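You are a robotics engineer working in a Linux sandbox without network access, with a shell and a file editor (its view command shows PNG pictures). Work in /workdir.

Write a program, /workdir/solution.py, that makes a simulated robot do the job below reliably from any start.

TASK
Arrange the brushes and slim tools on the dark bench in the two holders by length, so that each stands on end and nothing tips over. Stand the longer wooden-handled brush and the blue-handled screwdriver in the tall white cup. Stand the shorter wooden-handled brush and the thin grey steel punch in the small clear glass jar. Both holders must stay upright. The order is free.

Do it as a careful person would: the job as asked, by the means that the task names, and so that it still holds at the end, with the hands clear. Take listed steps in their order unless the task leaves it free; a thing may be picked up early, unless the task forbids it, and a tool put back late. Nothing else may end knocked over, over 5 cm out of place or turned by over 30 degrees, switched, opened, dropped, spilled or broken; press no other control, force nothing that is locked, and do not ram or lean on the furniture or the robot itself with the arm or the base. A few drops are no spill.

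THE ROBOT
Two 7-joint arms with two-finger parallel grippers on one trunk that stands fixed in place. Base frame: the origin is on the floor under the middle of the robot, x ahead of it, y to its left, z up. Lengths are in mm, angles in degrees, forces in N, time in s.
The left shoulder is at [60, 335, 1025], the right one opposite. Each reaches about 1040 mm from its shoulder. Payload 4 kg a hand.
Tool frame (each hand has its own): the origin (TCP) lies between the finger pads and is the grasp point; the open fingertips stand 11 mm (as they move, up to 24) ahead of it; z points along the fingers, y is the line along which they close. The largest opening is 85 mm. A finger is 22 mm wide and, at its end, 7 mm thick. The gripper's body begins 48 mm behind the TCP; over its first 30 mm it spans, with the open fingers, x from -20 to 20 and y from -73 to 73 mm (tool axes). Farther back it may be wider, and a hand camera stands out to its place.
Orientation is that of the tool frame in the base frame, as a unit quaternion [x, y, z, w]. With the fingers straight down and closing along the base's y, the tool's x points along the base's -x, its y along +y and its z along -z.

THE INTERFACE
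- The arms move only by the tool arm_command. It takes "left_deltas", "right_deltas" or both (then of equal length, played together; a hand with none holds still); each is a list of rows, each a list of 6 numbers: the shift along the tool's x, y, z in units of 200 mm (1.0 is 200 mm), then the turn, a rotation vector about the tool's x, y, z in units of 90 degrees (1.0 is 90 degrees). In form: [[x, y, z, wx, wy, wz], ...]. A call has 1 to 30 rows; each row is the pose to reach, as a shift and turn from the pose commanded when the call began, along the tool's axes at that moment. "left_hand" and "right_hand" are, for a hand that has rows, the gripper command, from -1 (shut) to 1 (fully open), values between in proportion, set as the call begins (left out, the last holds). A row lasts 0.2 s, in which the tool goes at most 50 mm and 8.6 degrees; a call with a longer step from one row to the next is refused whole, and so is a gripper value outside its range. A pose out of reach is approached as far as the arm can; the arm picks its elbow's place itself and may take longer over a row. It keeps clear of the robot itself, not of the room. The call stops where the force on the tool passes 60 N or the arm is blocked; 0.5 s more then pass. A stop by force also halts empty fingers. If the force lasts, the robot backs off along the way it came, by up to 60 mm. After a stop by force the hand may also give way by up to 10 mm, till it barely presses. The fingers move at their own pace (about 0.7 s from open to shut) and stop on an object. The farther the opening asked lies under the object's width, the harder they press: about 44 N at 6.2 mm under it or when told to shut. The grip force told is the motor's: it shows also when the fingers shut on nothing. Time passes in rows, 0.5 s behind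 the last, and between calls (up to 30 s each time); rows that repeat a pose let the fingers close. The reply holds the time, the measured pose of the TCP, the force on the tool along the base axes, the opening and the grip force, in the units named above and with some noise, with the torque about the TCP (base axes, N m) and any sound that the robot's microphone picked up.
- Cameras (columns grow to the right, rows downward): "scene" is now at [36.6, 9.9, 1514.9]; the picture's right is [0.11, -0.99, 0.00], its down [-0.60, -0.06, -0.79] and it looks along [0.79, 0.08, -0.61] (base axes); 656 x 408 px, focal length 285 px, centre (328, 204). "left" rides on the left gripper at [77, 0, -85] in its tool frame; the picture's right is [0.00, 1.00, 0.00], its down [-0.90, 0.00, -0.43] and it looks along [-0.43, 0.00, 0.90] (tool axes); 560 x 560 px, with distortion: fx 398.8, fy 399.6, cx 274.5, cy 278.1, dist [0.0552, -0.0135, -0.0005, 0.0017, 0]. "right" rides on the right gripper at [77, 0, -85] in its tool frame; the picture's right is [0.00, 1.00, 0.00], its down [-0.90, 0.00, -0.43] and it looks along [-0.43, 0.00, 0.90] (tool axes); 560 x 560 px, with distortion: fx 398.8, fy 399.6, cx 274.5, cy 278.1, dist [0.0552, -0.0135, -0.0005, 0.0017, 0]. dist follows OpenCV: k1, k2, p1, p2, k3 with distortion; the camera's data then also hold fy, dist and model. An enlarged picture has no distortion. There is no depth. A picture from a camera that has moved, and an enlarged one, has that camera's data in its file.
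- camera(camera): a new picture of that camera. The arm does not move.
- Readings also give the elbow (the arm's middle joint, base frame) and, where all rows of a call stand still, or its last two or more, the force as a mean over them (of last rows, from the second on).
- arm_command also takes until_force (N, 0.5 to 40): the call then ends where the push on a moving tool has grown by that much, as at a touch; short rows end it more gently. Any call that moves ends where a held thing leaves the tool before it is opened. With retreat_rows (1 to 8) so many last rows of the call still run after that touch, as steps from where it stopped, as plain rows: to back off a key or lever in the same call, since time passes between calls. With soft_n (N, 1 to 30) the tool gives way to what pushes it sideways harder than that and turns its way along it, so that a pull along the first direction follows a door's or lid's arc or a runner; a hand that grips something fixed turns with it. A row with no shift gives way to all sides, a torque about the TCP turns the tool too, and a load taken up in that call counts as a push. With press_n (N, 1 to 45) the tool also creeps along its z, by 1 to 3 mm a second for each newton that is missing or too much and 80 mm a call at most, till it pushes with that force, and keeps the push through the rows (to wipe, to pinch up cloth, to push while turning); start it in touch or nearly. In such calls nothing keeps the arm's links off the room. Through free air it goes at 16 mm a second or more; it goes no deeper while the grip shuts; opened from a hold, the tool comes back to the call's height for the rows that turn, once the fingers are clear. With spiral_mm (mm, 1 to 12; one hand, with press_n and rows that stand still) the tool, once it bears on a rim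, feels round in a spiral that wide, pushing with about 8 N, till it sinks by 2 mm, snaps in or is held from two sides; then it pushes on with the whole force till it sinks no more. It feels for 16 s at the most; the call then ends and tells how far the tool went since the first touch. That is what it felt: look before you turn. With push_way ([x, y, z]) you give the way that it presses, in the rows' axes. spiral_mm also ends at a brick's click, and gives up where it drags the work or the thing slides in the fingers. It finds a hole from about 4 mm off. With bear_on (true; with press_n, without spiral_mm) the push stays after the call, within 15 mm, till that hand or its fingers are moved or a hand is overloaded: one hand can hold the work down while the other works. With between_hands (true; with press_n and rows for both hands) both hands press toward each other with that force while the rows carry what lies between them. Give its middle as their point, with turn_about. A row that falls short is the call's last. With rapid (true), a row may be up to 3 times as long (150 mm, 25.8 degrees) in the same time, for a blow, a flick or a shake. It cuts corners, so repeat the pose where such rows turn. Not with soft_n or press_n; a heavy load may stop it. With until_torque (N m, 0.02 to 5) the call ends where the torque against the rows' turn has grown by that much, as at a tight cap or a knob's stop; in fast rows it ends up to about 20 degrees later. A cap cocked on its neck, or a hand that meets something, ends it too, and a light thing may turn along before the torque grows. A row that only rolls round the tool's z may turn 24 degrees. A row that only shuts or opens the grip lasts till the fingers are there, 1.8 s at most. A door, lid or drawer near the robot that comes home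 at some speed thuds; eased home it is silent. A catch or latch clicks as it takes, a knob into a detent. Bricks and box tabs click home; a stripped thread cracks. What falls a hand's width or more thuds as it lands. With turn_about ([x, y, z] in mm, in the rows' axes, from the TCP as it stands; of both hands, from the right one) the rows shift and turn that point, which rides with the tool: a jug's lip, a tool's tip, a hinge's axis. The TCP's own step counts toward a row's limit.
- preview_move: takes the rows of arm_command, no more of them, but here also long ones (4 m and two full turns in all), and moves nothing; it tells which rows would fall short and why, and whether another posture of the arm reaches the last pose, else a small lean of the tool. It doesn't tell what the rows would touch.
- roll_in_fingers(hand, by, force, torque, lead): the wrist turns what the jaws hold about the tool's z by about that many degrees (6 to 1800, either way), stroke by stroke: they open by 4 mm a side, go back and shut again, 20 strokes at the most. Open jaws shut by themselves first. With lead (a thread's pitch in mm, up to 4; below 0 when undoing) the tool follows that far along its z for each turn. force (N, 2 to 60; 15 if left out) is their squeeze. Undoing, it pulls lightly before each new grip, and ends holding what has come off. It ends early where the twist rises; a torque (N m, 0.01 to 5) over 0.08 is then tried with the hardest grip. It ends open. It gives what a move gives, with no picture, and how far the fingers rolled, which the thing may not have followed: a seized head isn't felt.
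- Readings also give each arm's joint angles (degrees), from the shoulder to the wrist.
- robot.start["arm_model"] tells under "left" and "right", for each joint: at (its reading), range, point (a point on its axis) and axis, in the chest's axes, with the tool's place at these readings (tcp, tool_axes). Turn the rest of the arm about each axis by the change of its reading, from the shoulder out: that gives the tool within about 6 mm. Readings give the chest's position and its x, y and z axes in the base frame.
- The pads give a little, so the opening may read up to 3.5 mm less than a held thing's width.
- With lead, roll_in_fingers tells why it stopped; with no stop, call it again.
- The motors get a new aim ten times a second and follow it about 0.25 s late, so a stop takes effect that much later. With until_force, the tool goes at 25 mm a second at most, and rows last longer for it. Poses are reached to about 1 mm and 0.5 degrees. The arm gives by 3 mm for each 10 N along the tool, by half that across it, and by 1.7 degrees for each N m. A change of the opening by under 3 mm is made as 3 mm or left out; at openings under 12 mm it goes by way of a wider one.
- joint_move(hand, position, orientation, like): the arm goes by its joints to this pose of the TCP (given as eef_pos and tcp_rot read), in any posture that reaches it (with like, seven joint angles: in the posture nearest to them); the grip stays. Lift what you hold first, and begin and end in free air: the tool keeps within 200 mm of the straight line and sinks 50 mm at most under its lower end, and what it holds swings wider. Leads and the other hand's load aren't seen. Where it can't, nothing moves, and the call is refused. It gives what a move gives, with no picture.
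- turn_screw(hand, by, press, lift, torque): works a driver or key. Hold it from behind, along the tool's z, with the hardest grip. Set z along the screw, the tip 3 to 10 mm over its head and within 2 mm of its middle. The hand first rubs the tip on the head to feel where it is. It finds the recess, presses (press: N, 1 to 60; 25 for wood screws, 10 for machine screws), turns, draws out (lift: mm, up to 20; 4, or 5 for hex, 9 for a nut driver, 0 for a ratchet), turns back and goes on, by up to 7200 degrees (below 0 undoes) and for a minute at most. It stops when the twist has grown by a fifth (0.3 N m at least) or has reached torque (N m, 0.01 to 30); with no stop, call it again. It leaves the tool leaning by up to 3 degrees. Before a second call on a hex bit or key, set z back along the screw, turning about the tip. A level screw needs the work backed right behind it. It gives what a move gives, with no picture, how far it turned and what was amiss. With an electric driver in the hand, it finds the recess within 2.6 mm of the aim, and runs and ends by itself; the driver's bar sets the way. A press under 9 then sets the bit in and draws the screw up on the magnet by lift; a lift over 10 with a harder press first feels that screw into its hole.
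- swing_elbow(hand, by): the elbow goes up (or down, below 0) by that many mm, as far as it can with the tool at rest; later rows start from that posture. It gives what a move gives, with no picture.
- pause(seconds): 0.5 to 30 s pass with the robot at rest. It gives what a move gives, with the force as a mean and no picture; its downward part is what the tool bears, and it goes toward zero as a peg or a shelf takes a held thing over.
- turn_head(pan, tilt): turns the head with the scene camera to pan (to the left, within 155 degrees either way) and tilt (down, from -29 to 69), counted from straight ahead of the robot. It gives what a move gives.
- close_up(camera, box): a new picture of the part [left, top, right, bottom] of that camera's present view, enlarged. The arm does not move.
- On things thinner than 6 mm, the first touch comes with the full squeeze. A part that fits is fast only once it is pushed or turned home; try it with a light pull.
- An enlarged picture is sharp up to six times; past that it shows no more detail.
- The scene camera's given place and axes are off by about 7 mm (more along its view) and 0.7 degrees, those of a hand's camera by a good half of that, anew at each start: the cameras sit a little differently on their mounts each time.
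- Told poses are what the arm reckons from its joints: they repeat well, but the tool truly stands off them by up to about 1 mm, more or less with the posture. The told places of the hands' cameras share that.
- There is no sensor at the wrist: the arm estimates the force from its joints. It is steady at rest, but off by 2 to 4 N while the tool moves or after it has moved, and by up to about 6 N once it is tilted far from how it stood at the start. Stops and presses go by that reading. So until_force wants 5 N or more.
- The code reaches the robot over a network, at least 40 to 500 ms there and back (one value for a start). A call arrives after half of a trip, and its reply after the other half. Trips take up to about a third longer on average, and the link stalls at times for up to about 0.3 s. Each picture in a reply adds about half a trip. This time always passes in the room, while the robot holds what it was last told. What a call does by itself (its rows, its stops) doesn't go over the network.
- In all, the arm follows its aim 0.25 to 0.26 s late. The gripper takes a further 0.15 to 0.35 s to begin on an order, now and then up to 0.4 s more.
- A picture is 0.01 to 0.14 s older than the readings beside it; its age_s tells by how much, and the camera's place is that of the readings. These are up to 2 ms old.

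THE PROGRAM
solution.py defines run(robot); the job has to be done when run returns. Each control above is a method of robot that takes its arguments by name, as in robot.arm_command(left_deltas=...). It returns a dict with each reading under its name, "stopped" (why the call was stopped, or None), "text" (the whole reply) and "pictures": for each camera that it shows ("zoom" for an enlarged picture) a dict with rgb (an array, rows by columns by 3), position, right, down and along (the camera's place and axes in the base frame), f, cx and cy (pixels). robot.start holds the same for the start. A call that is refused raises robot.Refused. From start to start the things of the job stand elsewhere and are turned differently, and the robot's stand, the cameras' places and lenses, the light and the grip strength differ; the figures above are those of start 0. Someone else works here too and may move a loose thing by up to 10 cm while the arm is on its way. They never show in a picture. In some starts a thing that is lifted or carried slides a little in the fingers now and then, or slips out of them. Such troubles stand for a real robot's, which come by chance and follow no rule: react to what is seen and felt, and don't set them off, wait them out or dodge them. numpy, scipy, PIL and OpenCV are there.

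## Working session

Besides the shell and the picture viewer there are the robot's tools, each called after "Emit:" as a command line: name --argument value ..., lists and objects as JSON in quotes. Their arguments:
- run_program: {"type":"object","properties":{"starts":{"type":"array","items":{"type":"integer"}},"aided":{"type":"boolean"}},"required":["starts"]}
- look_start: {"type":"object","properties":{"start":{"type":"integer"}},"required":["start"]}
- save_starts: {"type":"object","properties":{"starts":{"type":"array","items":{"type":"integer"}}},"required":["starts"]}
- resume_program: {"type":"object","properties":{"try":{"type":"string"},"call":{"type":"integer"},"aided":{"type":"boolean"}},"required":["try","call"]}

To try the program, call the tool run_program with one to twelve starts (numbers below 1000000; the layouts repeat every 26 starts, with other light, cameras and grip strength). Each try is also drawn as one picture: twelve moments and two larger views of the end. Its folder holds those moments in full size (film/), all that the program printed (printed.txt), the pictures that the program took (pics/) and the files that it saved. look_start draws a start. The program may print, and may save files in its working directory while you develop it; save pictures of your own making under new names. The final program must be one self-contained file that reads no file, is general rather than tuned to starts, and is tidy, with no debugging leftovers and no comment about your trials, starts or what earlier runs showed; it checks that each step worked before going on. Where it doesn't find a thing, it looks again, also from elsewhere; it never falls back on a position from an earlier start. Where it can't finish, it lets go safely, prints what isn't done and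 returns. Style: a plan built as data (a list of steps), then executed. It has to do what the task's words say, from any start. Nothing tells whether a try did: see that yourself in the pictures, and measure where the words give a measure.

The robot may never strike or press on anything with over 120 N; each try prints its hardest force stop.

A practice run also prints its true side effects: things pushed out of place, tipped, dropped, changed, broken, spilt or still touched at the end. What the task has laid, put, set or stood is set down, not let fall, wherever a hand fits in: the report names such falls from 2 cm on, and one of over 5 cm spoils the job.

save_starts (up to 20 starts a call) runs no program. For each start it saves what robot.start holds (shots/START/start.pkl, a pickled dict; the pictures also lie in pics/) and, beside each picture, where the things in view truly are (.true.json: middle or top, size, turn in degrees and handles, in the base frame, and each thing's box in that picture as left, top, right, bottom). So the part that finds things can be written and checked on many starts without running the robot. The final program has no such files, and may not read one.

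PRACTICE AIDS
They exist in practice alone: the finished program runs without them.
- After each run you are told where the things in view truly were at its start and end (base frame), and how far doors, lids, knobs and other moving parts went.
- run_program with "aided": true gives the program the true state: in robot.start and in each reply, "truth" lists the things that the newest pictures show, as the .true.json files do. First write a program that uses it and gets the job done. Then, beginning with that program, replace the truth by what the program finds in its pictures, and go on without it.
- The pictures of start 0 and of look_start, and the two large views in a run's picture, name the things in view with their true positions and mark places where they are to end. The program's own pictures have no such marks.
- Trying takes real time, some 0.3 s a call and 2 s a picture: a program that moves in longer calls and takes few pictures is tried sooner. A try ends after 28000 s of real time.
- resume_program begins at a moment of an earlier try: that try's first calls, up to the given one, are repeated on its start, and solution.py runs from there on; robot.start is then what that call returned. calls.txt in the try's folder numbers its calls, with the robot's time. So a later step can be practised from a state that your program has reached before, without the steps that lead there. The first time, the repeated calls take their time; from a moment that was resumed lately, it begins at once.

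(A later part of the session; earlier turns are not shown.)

```bash
cd /workdir/dev; cat p4_plan.py
```

```text
# ---------------------------------------------------------------- planning

TILTS = (35, 27, 43, 18, 10)
CAMERA_IN_TOOL = pose(axes([-0.431, 0, 0.902], np.array([0.0, 1, 0])), [77, 0, -85])


@dataclass(frozen=True)
class Style:
    """How a lying thing is taken: fingers tilted toward the foot, and turned off its length by skew."""
    hand: str
    foot: int
    tilt: float
    skew: float = 0.0
    middle: bool = False

    def kind(self):
        return self.hand, self.foot, self.tilt, self.middle


@dataclass
class Grip:
    style: Style
    high: np.ndarray
    near: np.ndarray
    at: np.ndarray
    joints: np.ndarray
    opening: float
    load: Load
    cost: float


@dataclass
class Insertion:
    approach: np.ndarray
    hover: np.ndarray
    deep: np.ndarray
    rest: np.ndarray
    away: np.ndarray
    joints: np.ndarray
    cost: float
    slack: float


@dataclass
class Laying:
    high: np.ndarray
    at: np.ndarray
    joints: np.ndarray
    cost: float
    useful: bool


def nominal_load(rod, lying, style):
    """The tool pose that grips a lying thing square to its length, and the load that results."""
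    bulk = max(rod.parts, key=lambda p: np.prod(p.high - p.low))
    station = (bulk.low[0] + bulk.high[0]) / 2 if style.middle else -style.foot * (rod.length / 2 - rod.grip_at)
    ahead = style.foot * unit(lying[:3, 0] * [1, 1, 0])
    across = np.cross(UP, ahead)
    sideways = rod.section(station) @ lying[:3, :3].T @ across
    point = apply(lying, np.array([[station, 0, 0]]))[0] + across * (sideways.max() + sideways.min()) / 2
    width, sine, cosine = np.ptp(sideways), np.sin(np.radians(style.tilt)), np.cos(np.radians(style.tilt))
    R = axes(sine * ahead - cosine * UP, ahead)
    lowest = BENCH + (1.0 if rod is PUNCH else 3.0)
    height = lowest + fingertip(width) * cosine + PAD_HALF_WIDTH * sine
    T = pose(R, point - R[:, 2] * (height - point[2]) / cosine)
    return T, point, Load(rod, np.linalg.inv(T) @ lying, style.foot, station)


def plan_grip(rod, lying, style, world, near=None):
    """The way to a grip in this style, or None."""
    others = world.without(rod.name)
    square, point, load = nominal_load(rod, lying, style)
    at = pose(None, point) @ pose(turn(UP, style.skew)) @ pose(None, -point) @ square
    skew = np.radians(abs(style.skew))
    opening = load.width / np.cos(skew) + 24 * np.tan(skew) + 18
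    homeward = unit((SHOULDER[style.hand] - at[:3, 3]) * [1, 1, 0])
    for back in (0.0, 0.4, 0.8):
        slope = UP + back * homeward
        poses = [shifted(at, h * slope) for h in (130, 85)] + [shifted(at, 40 * (UP + back * homeward / 2)), at]
        cost, joints = best_posture(style.hand, poses, others, near)
        if joints is None:
            continue
        path = np.concatenate([between(a, b, 4) for a, b in zip(poses, poses[1:])])
        room = min(others.clearance(apply(some, b[:, :3]), b[:, 3]).min() for some, b in
                   ((path, hand_beads(opening)), (path, hand_beads(0, load)), (path[:1], hand_beads(FULL_OPENING))))
        if room > 5:
            cost += crowding(room, 30) + back + abs(style.skew) / 15
            return Grip(style, poses[0], poses[2], at, joints, opening, load, cost)
    return None


def standing(load, facing, spot, height, lean=0.0, toward=UP):
    """Tool pose that faces this way and holds the load on end over a spot, its lowest point at this height."""
    in_tool = axes(-load.foot * load.grip[:3, 0], UP)
    R = turn(np.cross(UP, toward), lean) @ axes(UP, heading(facing)) @ in_tool.T
    foot = R @ load.foot_point()
    lowest = (apply(load.grip, load.rod.corners) @ R[2]).min()
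    return pose(R, (np.asarray(spot) - foot) * [1, 1, 0] + UP * (height - lowest))


def plan_insertion(hand, load, holder, world, near=None, thorough=True):
    """The best way to stand the load in the holder, or None."""
    others = world.without(load.rod.name)
    contents = others.contents(holder.name)
    vessel = World({n: world.places[n] for n in [holder.name] + contents})
    around = others.without(holder.name, *contents)
    centre, floor = world.places[holder.name][:3, 3], BENCH + holder.floor
    skin = apply(load.grip, load.rod.skin)
    body = hand_beads(load.width + 10)

    def clear(poses, beads, things):
        return things.clearance(apply(poses, beads[:, :3]), beads[:, 3])

    def course(facing, spot):
        hover, deep = standing(load, facing, spot, holder.top + 15), standing(load, facing, spot, floor + 8)
        return [shifted(hover, -45 * heading(facing))] + list(between(hover, deep, 5))

    def leaning(facing, spot):
        """The pose nearest to the wall in which the load leans outward; the first thing leans to a side."""
        toward = unit(spot - centre) if contents else max(heading(facing + np.array([90, -90])), key=centre.dot)
        for lean in (5, 2.5, 0) if contents else (10, 8, 0):
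            slide = np.arange(-14, 30, 0.5)[:, None] * toward
            poses = standing(load, facing, spot + slide, floor, lean, toward)
            fits = (vessel.clearance(apply(poses, skin), 0) > 2) & (clear(poses, body, vessel) > 1.5)
            fits &= np.linalg.norm((spot + slide - centre)[:, :2], axis=1) < holder.bore
            if fits.any():
                return poses[np.flatnonzero(fits)[-1]]
        return standing(load, facing, spot, floor)

    def freest_spot(facing):
        drops = np.linspace(0, holder.height - holder.floor, 4)[:, None] * UP
        sweep = (apply(standing(load, facing, np.zeros(3), floor), skin[::2]) + drops[:, None]).reshape(-1, 3)
        spot, reach = centre, holder.bore - 4
        for _ in range(3):
            spots = spot + lifted(np.array(list(itertools.product(np.linspace(-reach, reach, 7), repeat=2))))
            spots = spots[np.linalg.norm(spots - centre, axis=1) < holder.bore]
            slack = np.minimum(vessel.clearance(sweep + spots[:, None] * [1, 1, 0], 0),
                               clear(standing(load, facing, spots, floor), body, vessel) + 5)
            spot, reach = spots[np.argmax(slack)], reach / 3
        return spot, slack.max()

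    radial = bearing(centre - SHOULDER[hand])
    options = []
    for facing in radial + np.array([0, 8, -8, 16, -16, 25, -25, 35, -35, 50, -50, 65, -65, 85, -85]):
        poses = course(facing, centre)
        cost, joints = best_posture(hand, poses, others, near)
        if joints is not None:
            room = clear(np.array(poses), hand_beads(0, load), around).min()
            tops = [apply(world.places[n], RODS[n].corners) for n in contents]
            behind = sum(max(0.5 - unit((c[np.argmax(c[:, 2])] - centre) * [1, 1, 0]) @ heading(facing), 0) for c in tops)
            if room > 6:
                options.append((cost + crowding(room, 40) + 2 * behind, facing))
    best = None
    for cost, facing in sorted(options)[:5 if thorough else 3]:
        if best and (cost > best.cost or not thorough):
            break
        spot, slack = freest_spot(facing)
        if slack < 2:
            continue
        poses, rest = course(facing, spot), leaning(facing, spot)
        away = shifted(rest, -70 * rest[:3, 2] + 10 * UP)
        joints = best_posture(hand, poses + [rest, away], others, near)[1]
        path = np.array(poses + [rest, away])
        if joints is None or clear(path, body, around).min() < 5 or clear(path, body, vessel).min() < 0:
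            continue
        cost += crowding(slack, 9)
        if not best or cost < best.cost:
            best = Insertion(poses[0], poses[1], poses[-1], rest, away, joints, cost, slack)
    return best


def insertion_costs(rod, lying, holder, world):
    """For each style of grip from which the thing could be stood in the holder, what that costs."""
    costs = {}
    for hand, foot, tilt in itertools.product(HANDS, rod.feet, TILTS):
        style = Style(hand, foot, tilt)
        way = plan_insertion(hand, nominal_load(rod, lying, style)[2], holder, world, thorough=False)
        if way:
            costs[style] = way.cost + abs(tilt - TILTS[0]) / (12 if rod is PUNCH else 20)
    return costs


def plan_direct(rod, lying, costs, world, skews=(0, 12, -12)):
    """The best grip from which the thing can go straight to its holder, or None."""
    best = None
    for style, cost in sorted(costs.items(), key=lambda item: item[1]):
        for skew in skews:
            if best and cost + abs(skew) / 15 > best.cost:
                break
            grip = plan_grip(rod, lying, replace(style, skew=skew), world)
            if grip and (not best or grip.cost + cost < best.cost):
                grip.cost += cost
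                best = grip
    return best


def plan_laying(hand, load, world, costs, start):
    """The best way to lay the load down near a pose, if possible so that it can go to its holder from there."""
    rod, others = load.rod, world.without(load.rod.name)
    length = load.grip[:3, 0]
    attitude = axes(unit(-UP + length * length[2]), length).T @ load.grip[:3, :3]
    roll = np.degrees(np.arctan2(attitude[2, 1], attitude[1, 1]))
    easiest = dict(sorted(costs.items(), key=lambda item: item[1])[:5])
    beads = np.vstack([hand_beads(load.width + 16), load.beads()])
    options = np.array([(*spot, yaw, roll) for spot in world.bench.spots(50, 60) for yaw in range(0, 360, 30)])
    options = options[world.bench.is_bare(apply(rod.lying(options), rod.stations)).all(1)]
    efforts = (np.linalg.norm(options[:, :2] - start[:2, 3], axis=1) / 250
               + np.abs(wrapped(options[:, 2] - bearing(start[:3, 0]))) / 180)
    found = []
    for i in np.argsort(efforts)[:700]:
        lying = rod.lying(options[i])
        at = lying @ np.linalg.inv(load.grip)
        poses = np.array([shifted(at, h * UP) for h in (70, 35, 0)])
        cost, joints = best_posture(hand, poses, others)
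        if joints is None or others.clearance(apply(poses, beads[:, :3]), beads[:, 3]).min() < 25:
            continue
        onward = plan_direct(rod, lying, easiest, others, skews=(0,))
        found.append(Laying(poses[0], at, joints, efforts[i] + cost + (onward.cost if onward else 50), bool(onward)))
        if sum(laying.useful for laying in found) >= 20:
            break
    return min(found, key=lambda laying: laying.cost, default=None)


def plan_relay(rod, lying, costs, world, tried):
    """A grip in the middle by which the thing can be laid where a direct grip is possible, or None."""
    styles = [Style(*values, True) for values in
              itertools.product(HANDS, (1, -1), (0, 15, 30, 43), (0, 15, -15, 30, -30, 45, -45))]
    grips = filter(None, (plan_grip(rod, lying, style, world) for style in styles))
    for grip in sorted(grips, key=lambda g: g.cost + tried[g.style.kind()])[:6]:
        laying = plan_laying(grip.style.hand, grip.load, world, costs, lying)
        if laying and laying.useful:
            return grip
    return None


FROM_ABOVE = list(itertools.product((88, 72, 58, 45), (230, 290, 380)))  # elevations and distances of the camera
PAST_A_LOAD = list(itertools.product((50, 38, 62), (240, 300, 380)))
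FROM_AFAR = list(itertools.product((88, 70, 55, 42), (450, 550)))


def plan_looks(hand, target, size, world, near, load, stances):
    """Costs, tool poses and joint angles from which the hand's camera sees a ball of this size."""
    radial = bearing(target - SHOULDER[hand])
    beads = hand_beads(FULL_OPENING, load)
    in_the_way = World({n: T for n, T in world.places.items() if np.linalg.norm((T[:3, 3] - target)[:2]) > size})
    for (elevation, distance), swing, aside, spin in itertools.product(
            stances, (0, 25, -25, 55, -55), (-19, 19) if load else (0,), (1, -1)):
        ray = np.cos(np.radians(elevation)) * heading(radial + swing) - np.sin(np.radians(elevation)) * UP
        R = axes(ray, spin * heading(radial + swing - 90)) @ turn(ACROSS, aside) @ turn(ALONG, -8)
        T = pose(R, target - distance * ray) @ np.linalg.inv(CAMERA_IN_TOOL)
        cost, joints = best_posture(hand, [T], world, near)
        if joints is None or world.room(apply(T, beads[:, :3]), beads[:, 3]) < 30:
            continue
        sight = target + np.r_[np.linspace(-distance, -size - 20, 12), (BENCH - target[2]) / ray[2]][:, None] * ray
        cost += 2 * crowding(in_the_way.clearance(sight, 0), size + 10)
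        cost += abs(stances[0][0] - elevation) / 40 + (distance - stances[0][1]) / 150
        if load:
            cost += min(crowding(world.bench.inset((T @ load.grip)[:3, 3]), 100), 2)
        yield cost, T, joints
```

```bash
cd /workdir/dev; cat p3_vision.py p35_eyes.py
```

```text
# ---------------------------------------------------------------- matching shapes to pictures

OPPONENTS = np.array([[1 / 3, 1, 0], [1 / 3, -1, 1], [1 / 3, 0, -1]], np.float32)  # brightness, red, yellow
TINTS = {"wood": lambda light, warmth: 0.6 * light + 3.0 * warmth,
         "blue": lambda light, warmth: -1.2 * warmth,
         "dark": lambda light, warmth: -2.2 * light - 2.8 * np.abs(warmth)}


def camera_pose(picture):
    return pose(np.column_stack([picture[name] for name in ("right", "down", "along")]), picture["position"])


class View:
    """A picture with its camera, and maps of its edges and colours."""

    def __init__(self, picture, shift=0.0):
        self.origin, self.axes = picture["position"] + np.asarray(shift), camera_pose(picture)[:3, :3].T
        self.focal = np.array([picture["f"], picture.get("fy", picture["f"])])
        self.centre = np.array([picture["cx"], picture["cy"]]) - 0.5
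        self.dist = picture.get("dist", np.zeros(5))
        self.colours = cv2.GaussianBlur(np.log(picture["rgb"].astype(np.float32) + 10) @ OPPONENTS, (0, 0), 1.0)
        self.open = np.ones(self.colours.shape[:2], np.float32)
        dy, dx = np.gradient(self.colours, axis=(0, 1))
        grain = np.median(dx ** 2 + dy ** 2, axis=(0, 1)) + 1e-6
        xx, yy, xy = ((a * b / grain).sum(-1) for a, b in ((dx, dx), (dy, dy), (dx, dy)))
        self.edges = np.dstack([yy - xx, -2 * xy]) / (cv2.dilate(xx + yy, np.ones((5, 5))) + 20)[..., None]
        self.blurred = {}

    def project(self, points):
        p = ((points - self.origin) @ self.axes.T).astype(np.float32)
        x, y = (np.clip(p[..., i] / np.maximum(p[..., 2], 1), -2, 2) for i in (0, 1))
        if self.dist.any():
            k1, k2, p1, p2, _ = self.dist.tolist()
            r2 = np.minimum(x * x + y * y, 1.5)
            scale = 1 + r2 * (k1 + k2 * r2) + 2 * p1 * y + 2 * p2 * x
            x, y = x * scale + p2 * r2, y * scale + p1 * r2
        return np.stack([x, y], -1) * self.focal.astype(np.float32) + self.centre.astype(np.float32)

    def scale(self, point):
        """Pixels for each mm at a point."""
        return self.focal[0] / max((point - self.origin) @ self.axes[2], 50)

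    def covered(self, points, margin=1):
        """A map that is 1 within the hull of these points."""
        mask = np.zeros_like(self.open)
        if np.any((points - self.origin) @ self.axes[2] > 10):
            hull = cv2.convexHull(self.project(points).round().astype(np.int32))
            cv2.polylines(cv2.fillConvexPoly(mask, hull, 1), [hull], True, 1, 2 * margin)
        return mask

    def hide(self, mask):
        self.open, self.blurred = self.open * (mask < 0.5), {}

    def hide_thing(self, thing, T, margin):
        """Hide a holder or a rod at this pose, and so many mm round it."""
        for piece in thing.parts if thing.name in RODS else [thing]:
            self.hide(self.covered(apply(T, piece.corners), 1 + int(margin * self.scale(T[:3, 3]))))

    def sample(self, image, pixels):
        flat = pixels.reshape(-1, 2)
        padded = np.pad(flat, ((0, 1024 - len(flat) % 1024), (0, 0))).reshape(-1, 1024, 2)
        values = cv2.remap(image, padded, None, cv2.INTER_LINEAR).reshape((-1,) + image.shape[2:])
        return values[:len(flat)].reshape(pixels.shape[:-1] + image.shape[2:])

    def sees(self, points):
        return self.sample(self.open, self.project(points)) > 0.5

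    def tint(self, rod, near):
        """From 0 to 1: where stripes of a thing's width, at the distance of this point, stand out in its colour."""
        width = rod.width * self.scale(near)
        stripes = TINTS[rod.colour](self.colours[..., 0], self.colours[..., 1] + self.colours[..., 2])
        for operation, size in ((cv2.MORPH_TOPHAT, 1.7 * width + 4), (cv2.MORPH_CLOSE, 0.8 * width * (rod is PUNCH))):
            stripes = cv2.morphologyEx(stripes, operation, np.ones((int(size) | 1,) * 2))
        if rod is SHORT_BRUSH:  # a gaudy yellow handle is not wood
            stripes *= cv2.erode(np.uint8(self.colours[..., 2] < 0.95), np.ones((int(30 * self.scale(near)) | 1,) * 2))
        return cv2.GaussianBlur(np.clip(1.4 * stripes - 0.4, 0, 1), (0, 0), width / 9) * self.open

    def plain(self, points, reach):
        """A map that is 0 within reach of all that is brighter or more colourful than the bench at these points."""
        reach *= self.scale(points.mean(0))
        excess = self.colours - np.median(self.sample(self.colours, self.project(points)), 0)
        plain = (excess[..., 0] < 0.5) & (np.linalg.norm(excess[..., 1:], axis=-1) < 0.35)
        return cv2.erode(plain.astype(np.float32), np.ones((2 * int(reach) + 1,) * 2))

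    def match(self, blur, points, directions, weights=1.0, least=0.55):
        """From 0 to 1: how well the picture's edges follow outlines, given as points with their directions."""
        if blur not in self.blurred:
            maps = np.dstack([self.edges * self.open[..., None], self.open])
            self.blurred[blur] = cv2.GaussianBlur(maps, (0, 0), blur) if blur else maps
        pixels = self.project(points)
        x, y = np.moveaxis(unit(self.project(points + directions) - pixels), -1, 0)
        a, b, seen = np.moveaxis(self.sample(self.blurred[blur], pixels), -1, 0)
        weights = np.broadcast_to(weights, seen.shape)
        along = np.sum(weights * (a * (x * x - y * y) + b * 2 * x * y), -1)
        return along / np.maximum(np.sum(weights * seen, -1), least * weights.sum(-1))


def climb(score, start, spread, blurs, count=96):
    """Improve parameters by sampling ever closer round the best ones, on ever sharper edges."""
    chance = np.random.default_rng(0)
    best, scatter = np.array(start, float), np.diag(np.square(spread, dtype=float))
    for blur in blurs:
        steps = chance.standard_normal((count // 2, len(best))) @ np.linalg.cholesky(scatter).T
        steps = np.vstack([steps, -steps])
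        steps = steps[np.argsort(-score(best + steps, blur))[:count // 8]]
        best, scatter = best + steps.mean(0), 0.25 * scatter + 0.75 * steps.T @ steps / len(steps)
    return best


ROUGH, FINE = (3, 3, 3, 1.5, 1.5, 1.5), (1.5, 1.5, 1.5, 0, 0, 0, 0, 0, 0, 0)


def grid(centre, reach, step):
    """Points of a square grid within a circle."""
    line = np.arange(-(reach // step), reach // step + 1) * step
    points = np.stack(np.meshgrid(line, line), -1).reshape(-1, 2)
    return centre[:2] + points[np.linalg.norm(points, axis=1) <= reach]


def distinct(guesses, scores, spread, count):
    """The best guesses that differ from each other by more than the spread."""
    guesses, picked = guesses[np.argsort(-scores)[:4000]], []
    while len(guesses) and len(picked) < count:
        picked.append(guesses[0])
        guesses = guesses[np.any(np.abs(guesses - guesses[0]) > spread, axis=1)]
    return picked


def outline(view, rod, T):
    """Points and directions, in the thing's frame, of the outlines of its pieces where they are to be seen."""
    eye, samples = apply(np.linalg.inv(T), view.origin[None])[0], []
    for part in rod.parts:
        pixels = view.project(apply(T, part.corners))
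        hull = cv2.convexHull(pixels, returnPoints=False)[:, 0]
        lines = np.array([[*(a + share * (b - a)), *unit(b - a)] for i, j in zip(hull, np.roll(hull, 1))
                          for a, b in [part.corners[[i, j]]]
                          for share in np.linspace(0, 1, 1 + int(1.3 * np.linalg.norm(pixels[i] - pixels[j]) ** 0.5))[1:-1]]
                         ).reshape(-1, 6)
        for other in rod.parts:
            if other is not part:
                lines = lines[~other.hides(eye, lines[:, :3], 0.4 if other.colour == part.colour else -0.4)]
        samples.append(lines)
    return np.hsplit(np.vstack(samples), 2)


def refine(view, rod, place, start, spread, blurs, doubt=np.inf):
    """Fit a thing's outline to the edges; place turns numbers into poses. Gives the match and the numbers."""
    points, directions = outline(view, rod, place(start))
    if not len(points):
        return 0.0, start

    def score(numbers, blur):
        T = place(numbers)
        match = view.match(blur, apply(T, points), directions @ np.swapaxes(T[..., :3, :3], -1, -2))
        return match - 0.03 * np.log1p(np.sum((numbers / doubt) ** 2, -1)) / (1 + blur)

    best = climb(score, start, spread, blurs)
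    return score(best, 0), best


def search(view, rod, tint, place, guesses, spread, tries, variants, hints=()):
    """Pick guesses by colour, then fit them and the hints to the edges. Gives the best one's quality and pose."""
    def painted(numbers):
        pixels = view.project(apply(place(numbers), rod.stations))
        return view.sample(tint, pixels) @ rod.paint / np.maximum(view.sample(view.open, pixels) @ rod.paint.clip(0), 0.55)

    def quality(match, numbers, handicap):
        return match * np.clip(0.3 + painted(numbers), 0.3, 1) - handicap, numbers, handicap

    scores = np.concatenate([painted(some) for some in np.array_split(guesses, 1 + len(guesses) // 20000)])
    picked = np.unique([guess for apartness, count in ((2.5, tries), (6, tries), (20, 3))
                        for guess in distinct(guesses, scores, apartness * spread, count)], axis=0)
    fits = [quality(*refine(view, rod, place, numbers, spread, ROUGH), handicap)
            for guess in [*picked, *hints] for numbers, handicap in variants(guess)]
    for count, share, blurs in ((10, 0.8, ROUGH), (5, 0.5, FINE)):
        fits = [quality(*refine(view, rod, place, numbers, spread * share, blurs), handicap)
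                for _, numbers, handicap in sorted(fits, key=lambda fit: -fit[0])[:count]]
    best = max(fits, key=lambda fit: fit[0])
    return best[0], place(best[1])


def match_lying(view, rod, spots, last):
    """The best pose of a thing that lies with a point of its body over one of the spots; last is its former pose."""
    anchor = rod.stations[rod.paint > 0][np.sum(rod.paint > 0) // 2]
    points = lifted(spots, rod.lying([0, 0, 0, 0])[2, 3] + anchor[2])
    points = points[view.sees(points)]
    if not len(points):
        return 0.0, None
    tint = view.tint(rod, points.mean(0)) * (view.plain(points, 8) if rod is PUNCH else 1)
    strength = view.sample(tint, view.project(points))
    points = points[np.argsort(-strength)[:min(1200, np.sum(strength > 0.15))]]
    if not len(points):
        return 0.0, None
    yaws = np.tile(np.arange(0, 180, 5.0), len(points))
    middles = np.repeat(points, 36, axis=0) - anchor[0] * heading(yaws)
    guesses = np.column_stack([middles[:, :2], yaws, 0 * yaws])
    hints, pointing = ([], UP) if last is None else ([np.array([*last[:2, 3], bearing(last[:3, 0]), 0])], last[:3, 0])

    def variants(numbers):
        flipped = numbers + [*(2 * anchor[0] * heading(numbers[2])[:2]), 180, 0]
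        return [(n + [0, 0, 0, roll], 0.04 * (roll > 0) + 0.06 * (heading(n[2]) @ pointing < 0))
                for n in (numbers, flipped) for roll in rod.rolls]

    return search(view, rod, tint, rod.lying, guesses, np.array([4, 4, 3, 1e-3]), 16 // len(rod.rolls), variants, hints)


def match_standing(view, rod, holder, centre):
    """The best pose of a thing that stands in a holder, from where its axis meets the floor and the rim's level."""
    def place(numbers):
        foot, up = centre + lifted(numbers[..., :2]), unit(lifted(numbers[..., 2:4] - numbers[..., :2], holder.height))
        R = axes(up, heading(numbers[..., 4])) @ turn(ACROSS, 90 * np.sign(numbers[..., 5]))
        return rod.resting(R, foot + up * rod.length / 2 - R[..., 2] * rod.stations[0, 2], BENCH + holder.floor)

    def variants(numbers):
        spins = range(0, 360, 45) if len(rod.rolls) > 1 else (0, 30)
        return [(np.array([*numbers[:4], spin, foot]), 0) for spin in spins for foot in rod.feet]

    feet, rims = (grid(np.zeros(2), holder.bore - 3, holder.bore / count) for count in (4.5, 8))
    guesses = np.array([[*foot, *rim, 0, 1] for foot in feet for rim in rims])
    spread = np.array([3, 3, 2, 2, 15, 1e-3])
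    tint = view.tint(rod, centre + UP * rod.length / 2)
    return search(view, rod, tint, place, guesses, spread, 4 if len(rod.rolls) > 1 else 14, variants)


def holder_outline(view, holder, spots):
    """Points, directions and weights on the rim, floor, base and sides of a holder that stands on each spot."""
    base = lifted(spots, BENCH)
    away = view.origin - base
    facing, distance = bearing(away)[..., None], np.linalg.norm(away[..., :2], axis=-1, keepdims=True)
    side, aslant = np.degrees(np.arccos(np.minimum(holder.radius / distance, 1))), distance > 1.4 * holder.radius
    circle, shares = facing + np.arange(0, 360, 12.0), np.linspace(0.1, 0.9, 10)
    curves = [(circle, holder.radius, holder.height, 1), (circle + 6, holder.bore, holder.height, 1),
              (circle, holder.bore, holder.floor, holder is JAR),
              (facing + side * (2 * shares - 1), holder.radius, 0, aslant)]
    points = [base[..., None, :] + radius * heading(angles) + UP * height for angles, radius, height, _ in curves]
    directions = [heading(curve[0] + 90) for curve in curves]
    weights = [np.ones_like(curve[0]) * curve[3] for curve in curves]
    for angle in (facing + side, facing - side):
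        points.append(base[..., None, :] + holder.radius * heading(angle) + np.outer(shares, UP * holder.height))
        directions.append(np.zeros_like(points[-1]) + UP)
        weights.append(weights[3])
    return np.concatenate(points, -2), np.concatenate(directions, -2), np.concatenate(weights, -1)


def match_holder(view, holder, spots):
    """The best pose of a holder that stands upright on one of the spots."""
    def score(numbers, blur):
        return view.match(blur, *holder_outline(view, holder, numbers))

    if not len(spots):
        return 0.0, None
    scores = np.concatenate([score(some, 1.5) for some in np.array_split(spots, 1 + len(spots) // 5000)])
    fits = [climb(score, spot, [1.5, 1.5], FINE, 32) for spot in distinct(spots, scores, 6, 5)]
    best = max(fits, key=lambda spot: score(spot, 0))
    return score(best, 0), pose(None, [*best, BENCH])


def match_mount(view, tool, opening):
    """How far the hand's camera truly sits from its told place, in the tool frame, going by the pads' edges."""
    edges = [((11, 7.3, -5), (11, 7.3, -36.5)), ((11, 2.1, -5), (11, 2.1, -36.5)), ((11, 2.1, -36.5), (11, 7.3, -36.5)),
             ((-9.9, 0, -5), (-9.9, 0, -36.5)), ((-6, 0, 0), (6, 0, 0)), ((10.3, 1, -1), (10.3, 6, -1))]
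    points = np.vstack([np.linspace(a, b, 9)[1:-1] for a, b in edges]) + [0, opening / 2, fingertip(opening)]
    directions = np.repeat([unit(np.subtract(b, a)) for a, b in edges], 7, axis=0)
    points, directions = (np.vstack([v, v * [1, -1, 1]]) for v in (points, directions))

    def score(shifts, blur):
        return view.match(blur, apply(tool, points - shifts[..., None, :]), directions @ tool[:3, :3].T)

    guesses = np.array(list(itertools.product(np.arange(-10.5, 11, 1.5), repeat=3)))
    best = climb(score, guesses[np.argmax(score(guesses, 3))], [1.2] * 3, FINE)
    return score(best, 0), best


def hide_fingers(view, tool, opening):
    tip, y = fingertip(opening), opening / 2
    finger = np.array([(11, y, tip), (-11, y, tip), (11, y + 14, tip), (-11, y, tip - 40), (19, y + 3, -45),
                       (19, y + 60, -25), (19, y + 40, -70), (-19, y, -70)])
    for side in (1, -1):
        view.hide(view.covered(apply(tool, finger * [1, side, 1]), 4))


def match_held(view, tool, load):
    """The pose in the tool frame of a thing that may have slid between the pads since it was last seen."""
    normal = np.cross(load.grip[:3, 0], ACROSS)

    def place(numbers):
        return tool @ pose(turn(ACROSS, numbers[..., 3]) @ turn(normal, numbers[..., 4]), numbers[..., :3]) @ load.grip

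    def best_of(starts, share, blurs):
        spread, doubt = share * np.array([1.5, 0.5, 1.5, 2, 0.4]), np.array([1.5, 1.5, 1.5, 2.5, 1.5])
        return max((refine(view, load.rod, place, start, spread, blurs, doubt) for start in starts), key=lambda fit: fit[0])

    numbers = best_of(np.outer([0, -7, 7, -16, 16, -28, 28, -42, 42], [0, 0, 0, 1.0, 0]), 1, ROUGH + FINE)[1]
    lengthwise = turn(ACROSS, numbers[3]) @ load.grip[:3, 0]
    match, numbers = best_of(numbers + np.outer([0, -6, 6, -13, 13], [*lengthwise, 0, 0]), 0.6, FINE)
    return match, np.linalg.inv(tool) @ place(numbers)


def mosaic(tiles):
    """One picture out of equally enlarged parts of the same view."""
    corners = -np.array([(tile["cx"], tile["cy"]) for tile in tiles])
    offsets, (height, width, _) = (corners - corners.min(0)).round().astype(int), tiles[0]["rgb"].shape
    rgb = np.zeros((offsets[:, 1].max() + height, offsets[:, 0].max() + width, 3), np.uint8)
    for tile, (x, y) in zip(tiles, offsets):
        rgb[y:y + height, x:x + width] = tile["rgb"]
    return dict(tiles[0], rgb=rgb, cx=-corners[:, 0].min(), cy=-corners[:, 1].min())


# ---------------------------------------------------------------- seeing

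class Bench:
    """The bench top: the evenly coloured patch round the middle of the head camera's picture."""
    CELL, CORNER, CELLS = 8.0, np.array([0.0, -1200.0]), (200, 300)

    def __init__(self, view):
        points = self.CORNER + self.CELL * np.moveaxis(np.indices(self.CELLS), 0, -1)
        pixels = view.project(lifted(points, BENCH))
        colours = view.sample(cv2.medianBlur(view.colours, 3), pixels)
        central = np.all(np.abs(pixels - view.centre) < [60, 25], -1)
        even = np.all(np.abs(colours - np.median(colours[central], 0)) < [0.4, 0.06, 0.09], -1)
        even = cv2.morphologyEx(even.astype(np.uint8), cv2.MORPH_OPEN, np.ones((7, 7)))
        patches = cv2.connectedComponents(cv2.dilate(even, np.ones((17, 17))))[1]
        patch = (even > 0) & (patches == np.argmax(np.bincount(patches[central], even[central], 1)))
        self.bare = self.CELL * cv2.distanceTransform(patch.astype(np.uint8), cv2.DIST_L2, 3)
        middle, size, angle = cv2.minAreaRect(points[patch].astype(np.float32))
        self.middle, self.half = np.array(middle), np.sort(size) / 2
        self.axes = heading(angle + 90.0 * np.argsort(size))[:, :2]
        self.axes *= np.sign(self.axes[0] @ self.middle)

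    def is_likely(self):
        return 200 < self.half[0] < 450

    def inset(self, points):
        """How far points lie within the edges."""
        return (self.half - np.abs((points[..., :2] - self.middle) @ self.axes.T)).min(-1)

    def to_wall(self, points):
        return self.half[0] + 50 - (points[..., :2] - self.middle) @ self.axes[0]

    def is_bare(self, points):
        cells = np.clip((points[..., :2] - self.CORNER) / self.CELL, 0, np.subtract(self.CELLS, 1)).astype(int)
        return self.bare[cells[..., 0], cells[..., 1]] > 40

    def spots(self, step, inset):
        """Points (x, y) in reach of an arm, at most a step apart and this far within the edges."""
        lines = [np.linspace(-half, half, 2 + int(2 * half / step)) for half in self.half - inset]
        points = self.middle + np.stack(np.meshgrid(*lines), -1).reshape(-1, 2) @ self.axes
        return points[np.min([np.linalg.norm(points - s[:2], axis=1) for s in SHOULDER.values()], 0) < 1050]


class Eyes:
    """Takes pictures and enters what they show into the world."""
    TILE = np.array([240, 150])
    NEEDED = {CUP.name: 0.42, JAR.name: 0.28}  # quality of a match from near; for the other things it is 0.4

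    def __init__(self, robot, world, arms):
        self.robot, self.world, self.tool_in_camera, self.mounts = robot, world, {}, {}
        bench = Bench(View(robot.start["pictures"]["scene"]))
        world.bench = bench if bench.is_likely() else None
        for arm in arms:
            picture = robot.start["pictures"][arm.hand]
            self.tool_in_camera[arm.hand] = np.linalg.inv(camera_pose(picture)) @ arm.pose
            self.mounts[arm.hand] = match_mount(View(picture), arm.pose, arm.width)

    def picture(self, camera):
        return self.robot.camera(camera=camera)["pictures"][camera]

    def find_bench(self):
        """Measure the bench top, if need be with the head turned. Gives the picture that shows it."""
        for pan in (0, 25, -25, 0):
            picture = self.picture("scene")
            bench = Bench(View(picture))
            if bench.is_likely():
                self.world.bench = bench
                return picture
            self.robot.turn_head(pan=pan, tilt=45)
        raise Lost("the bench is not to be seen")

    def survey(self, wanted):
        """Scan enlarged pictures of the whole bench from the head camera."""
        wide, spots = self.find_bench(), self.world.bench.spots(4, 0)
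        pixels = View(wide).project(np.vstack([lifted(spots, BENCH), lifted(spots, CUP.top)]))
        last = np.array(wide["rgb"].shape[1::-1]) - self.TILE
        low, high = (np.clip(corner, 0, last).astype(int) for corner in (pixels.min(0), pixels.max(0) - self.TILE))
        corners = itertools.product(*(np.unique([*range(a, b, size), b]) for a, b, size in zip(low, high, self.TILE)))
        tiles = [self.robot.close_up(camera="scene", box=np.r_[corner, corner + self.TILE].tolist())["pictures"]["zoom"]
                 for corner in corners]
        return self.scan(View(mosaic(tiles)), spots, wanted, anywhere=True)

    def through(self, arm, follow=True):
        """A view from a hand with its fingers and load hidden; with follow, the load's place is measured first."""
        picture = self.picture(arm.hand)
        tool = camera_pose(picture) @ self.tool_in_camera[arm.hand]
        if self.mounts[arm.hand][0] < 0.5 and arm.width > FULL_OPENING - 5:
            again = match_mount(View(picture), tool, arm.width)
            self.mounts[arm.hand] = max(self.mounts[arm.hand], again, key=lambda fit: fit[0])
        view = View(picture, tool[:3, :3] @ self.mounts[arm.hand][1])
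        hide_fingers(view, tool, arm.width)
        if arm.load and follow:
            quality, grip = match_held(view, tool, arm.load)
            if quality < 0.35:
                raise Trouble(f"the {arm.load.rod.name} does not sit in the fingers as it should")
            arm.load = replace(arm.load, grip=grip)
        if arm.load:
            view.hide_thing(arm.load.rod, tool @ arm.load.grip, 2.5)
        return view

    def look(self, arm, wanted, anywhere=False):
        """Scan a picture from a hand. Tells whether the wanted thing is in it."""
        view, spots = self.through(arm), self.world.bench.spots(2, -30)
        rays = lifted(spots, BENCH) - view.origin
        distance = np.linalg.norm(rays, axis=1)
        spots = spots[(distance < 750) & (rays @ view.axes[2] > 0.7 * distance)]
        return self.scan(view, spots, wanted, anywhere, arm.load and arm.load.rod)

    def scan(self, view, spots, wanted, anywhere, held=None):
        """Match one thing after the other, each near its last place, and hide it from the matches that follow."""
        world, found = self.world, False
        for name, thing in THINGS.items():
            if thing is held or (name in world.inside and thing is not wanted):
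                continue
            last, area = world.places.get(name), spots
            if last is not None and not (anywhere and thing is wanted):
                area = spots[np.linalg.norm(spots - last[:2, 3], axis=1) < 170]
            if name in HOLDERS:
                quality, T = match_holder(view, thing, area)
            else:
                quality, T = match_lying(view, thing, area, last)
            sharp = T is not None and np.linalg.norm(T[:3, 3] - view.origin) < 560
            in_view = 0 if T is None else view.sees(apply(T, thing.corners)).mean()
            if quality < self.NEEDED.get(name, 0.4) * (1 if sharp else 0.75) + 0.15 * (1 - in_view):
                T = None if thing is wanted else last
            elif thing is wanted or last is None or (sharp and in_view > 0.85):
                world.put(name, T, SHARP if sharp else VAGUE)
                found |= thing is wanted
                if sharp and thing is wanted and name in HOLDERS:
                    self.see_contents(copy(view), thing)
            if T is not None:
                view.hide_thing(thing, T, 2)
                for rod in world.contents(name):
                    view.hide_thing(RODS[rod], world.places[rod], world.doubt[rod] + 3)
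        return found

    def see_contents(self, view, holder):
        """Measure how the things stand in a holder, unless that is known."""
        world, T = self.world, self.world.places[holder.name]
        if holder is CUP:
            view.hide(view.covered(apply(T, holder.corners)) - view.covered(apply(T, holder.rim)))
        for name in world.contents(holder.name):
            if not world.is_sharp(name):
                quality, standing_pose = match_standing(view, RODS[name], holder, T[:3, 3])
                if quality > 0.3:
                    world.places[name], world.doubt[name] = standing_pose, SHARP
            if world.is_sharp(name):
                view.hide_thing(RODS[name], world.places[name], 1)

    def may_be_there(self, view, holder):
        """False if enough of the holder's place is in view and its outline is not."""
        spots = grid(self.world.places[holder.name][:3, 3], 4, 1)
        points, directions, weights = holder_outline(view, holder, spots)
        return (np.average(view.sees(points), weights=weights) < 0.1
                or view.match(0, points, directions, weights, least=0.08).max() > 0.17)
```

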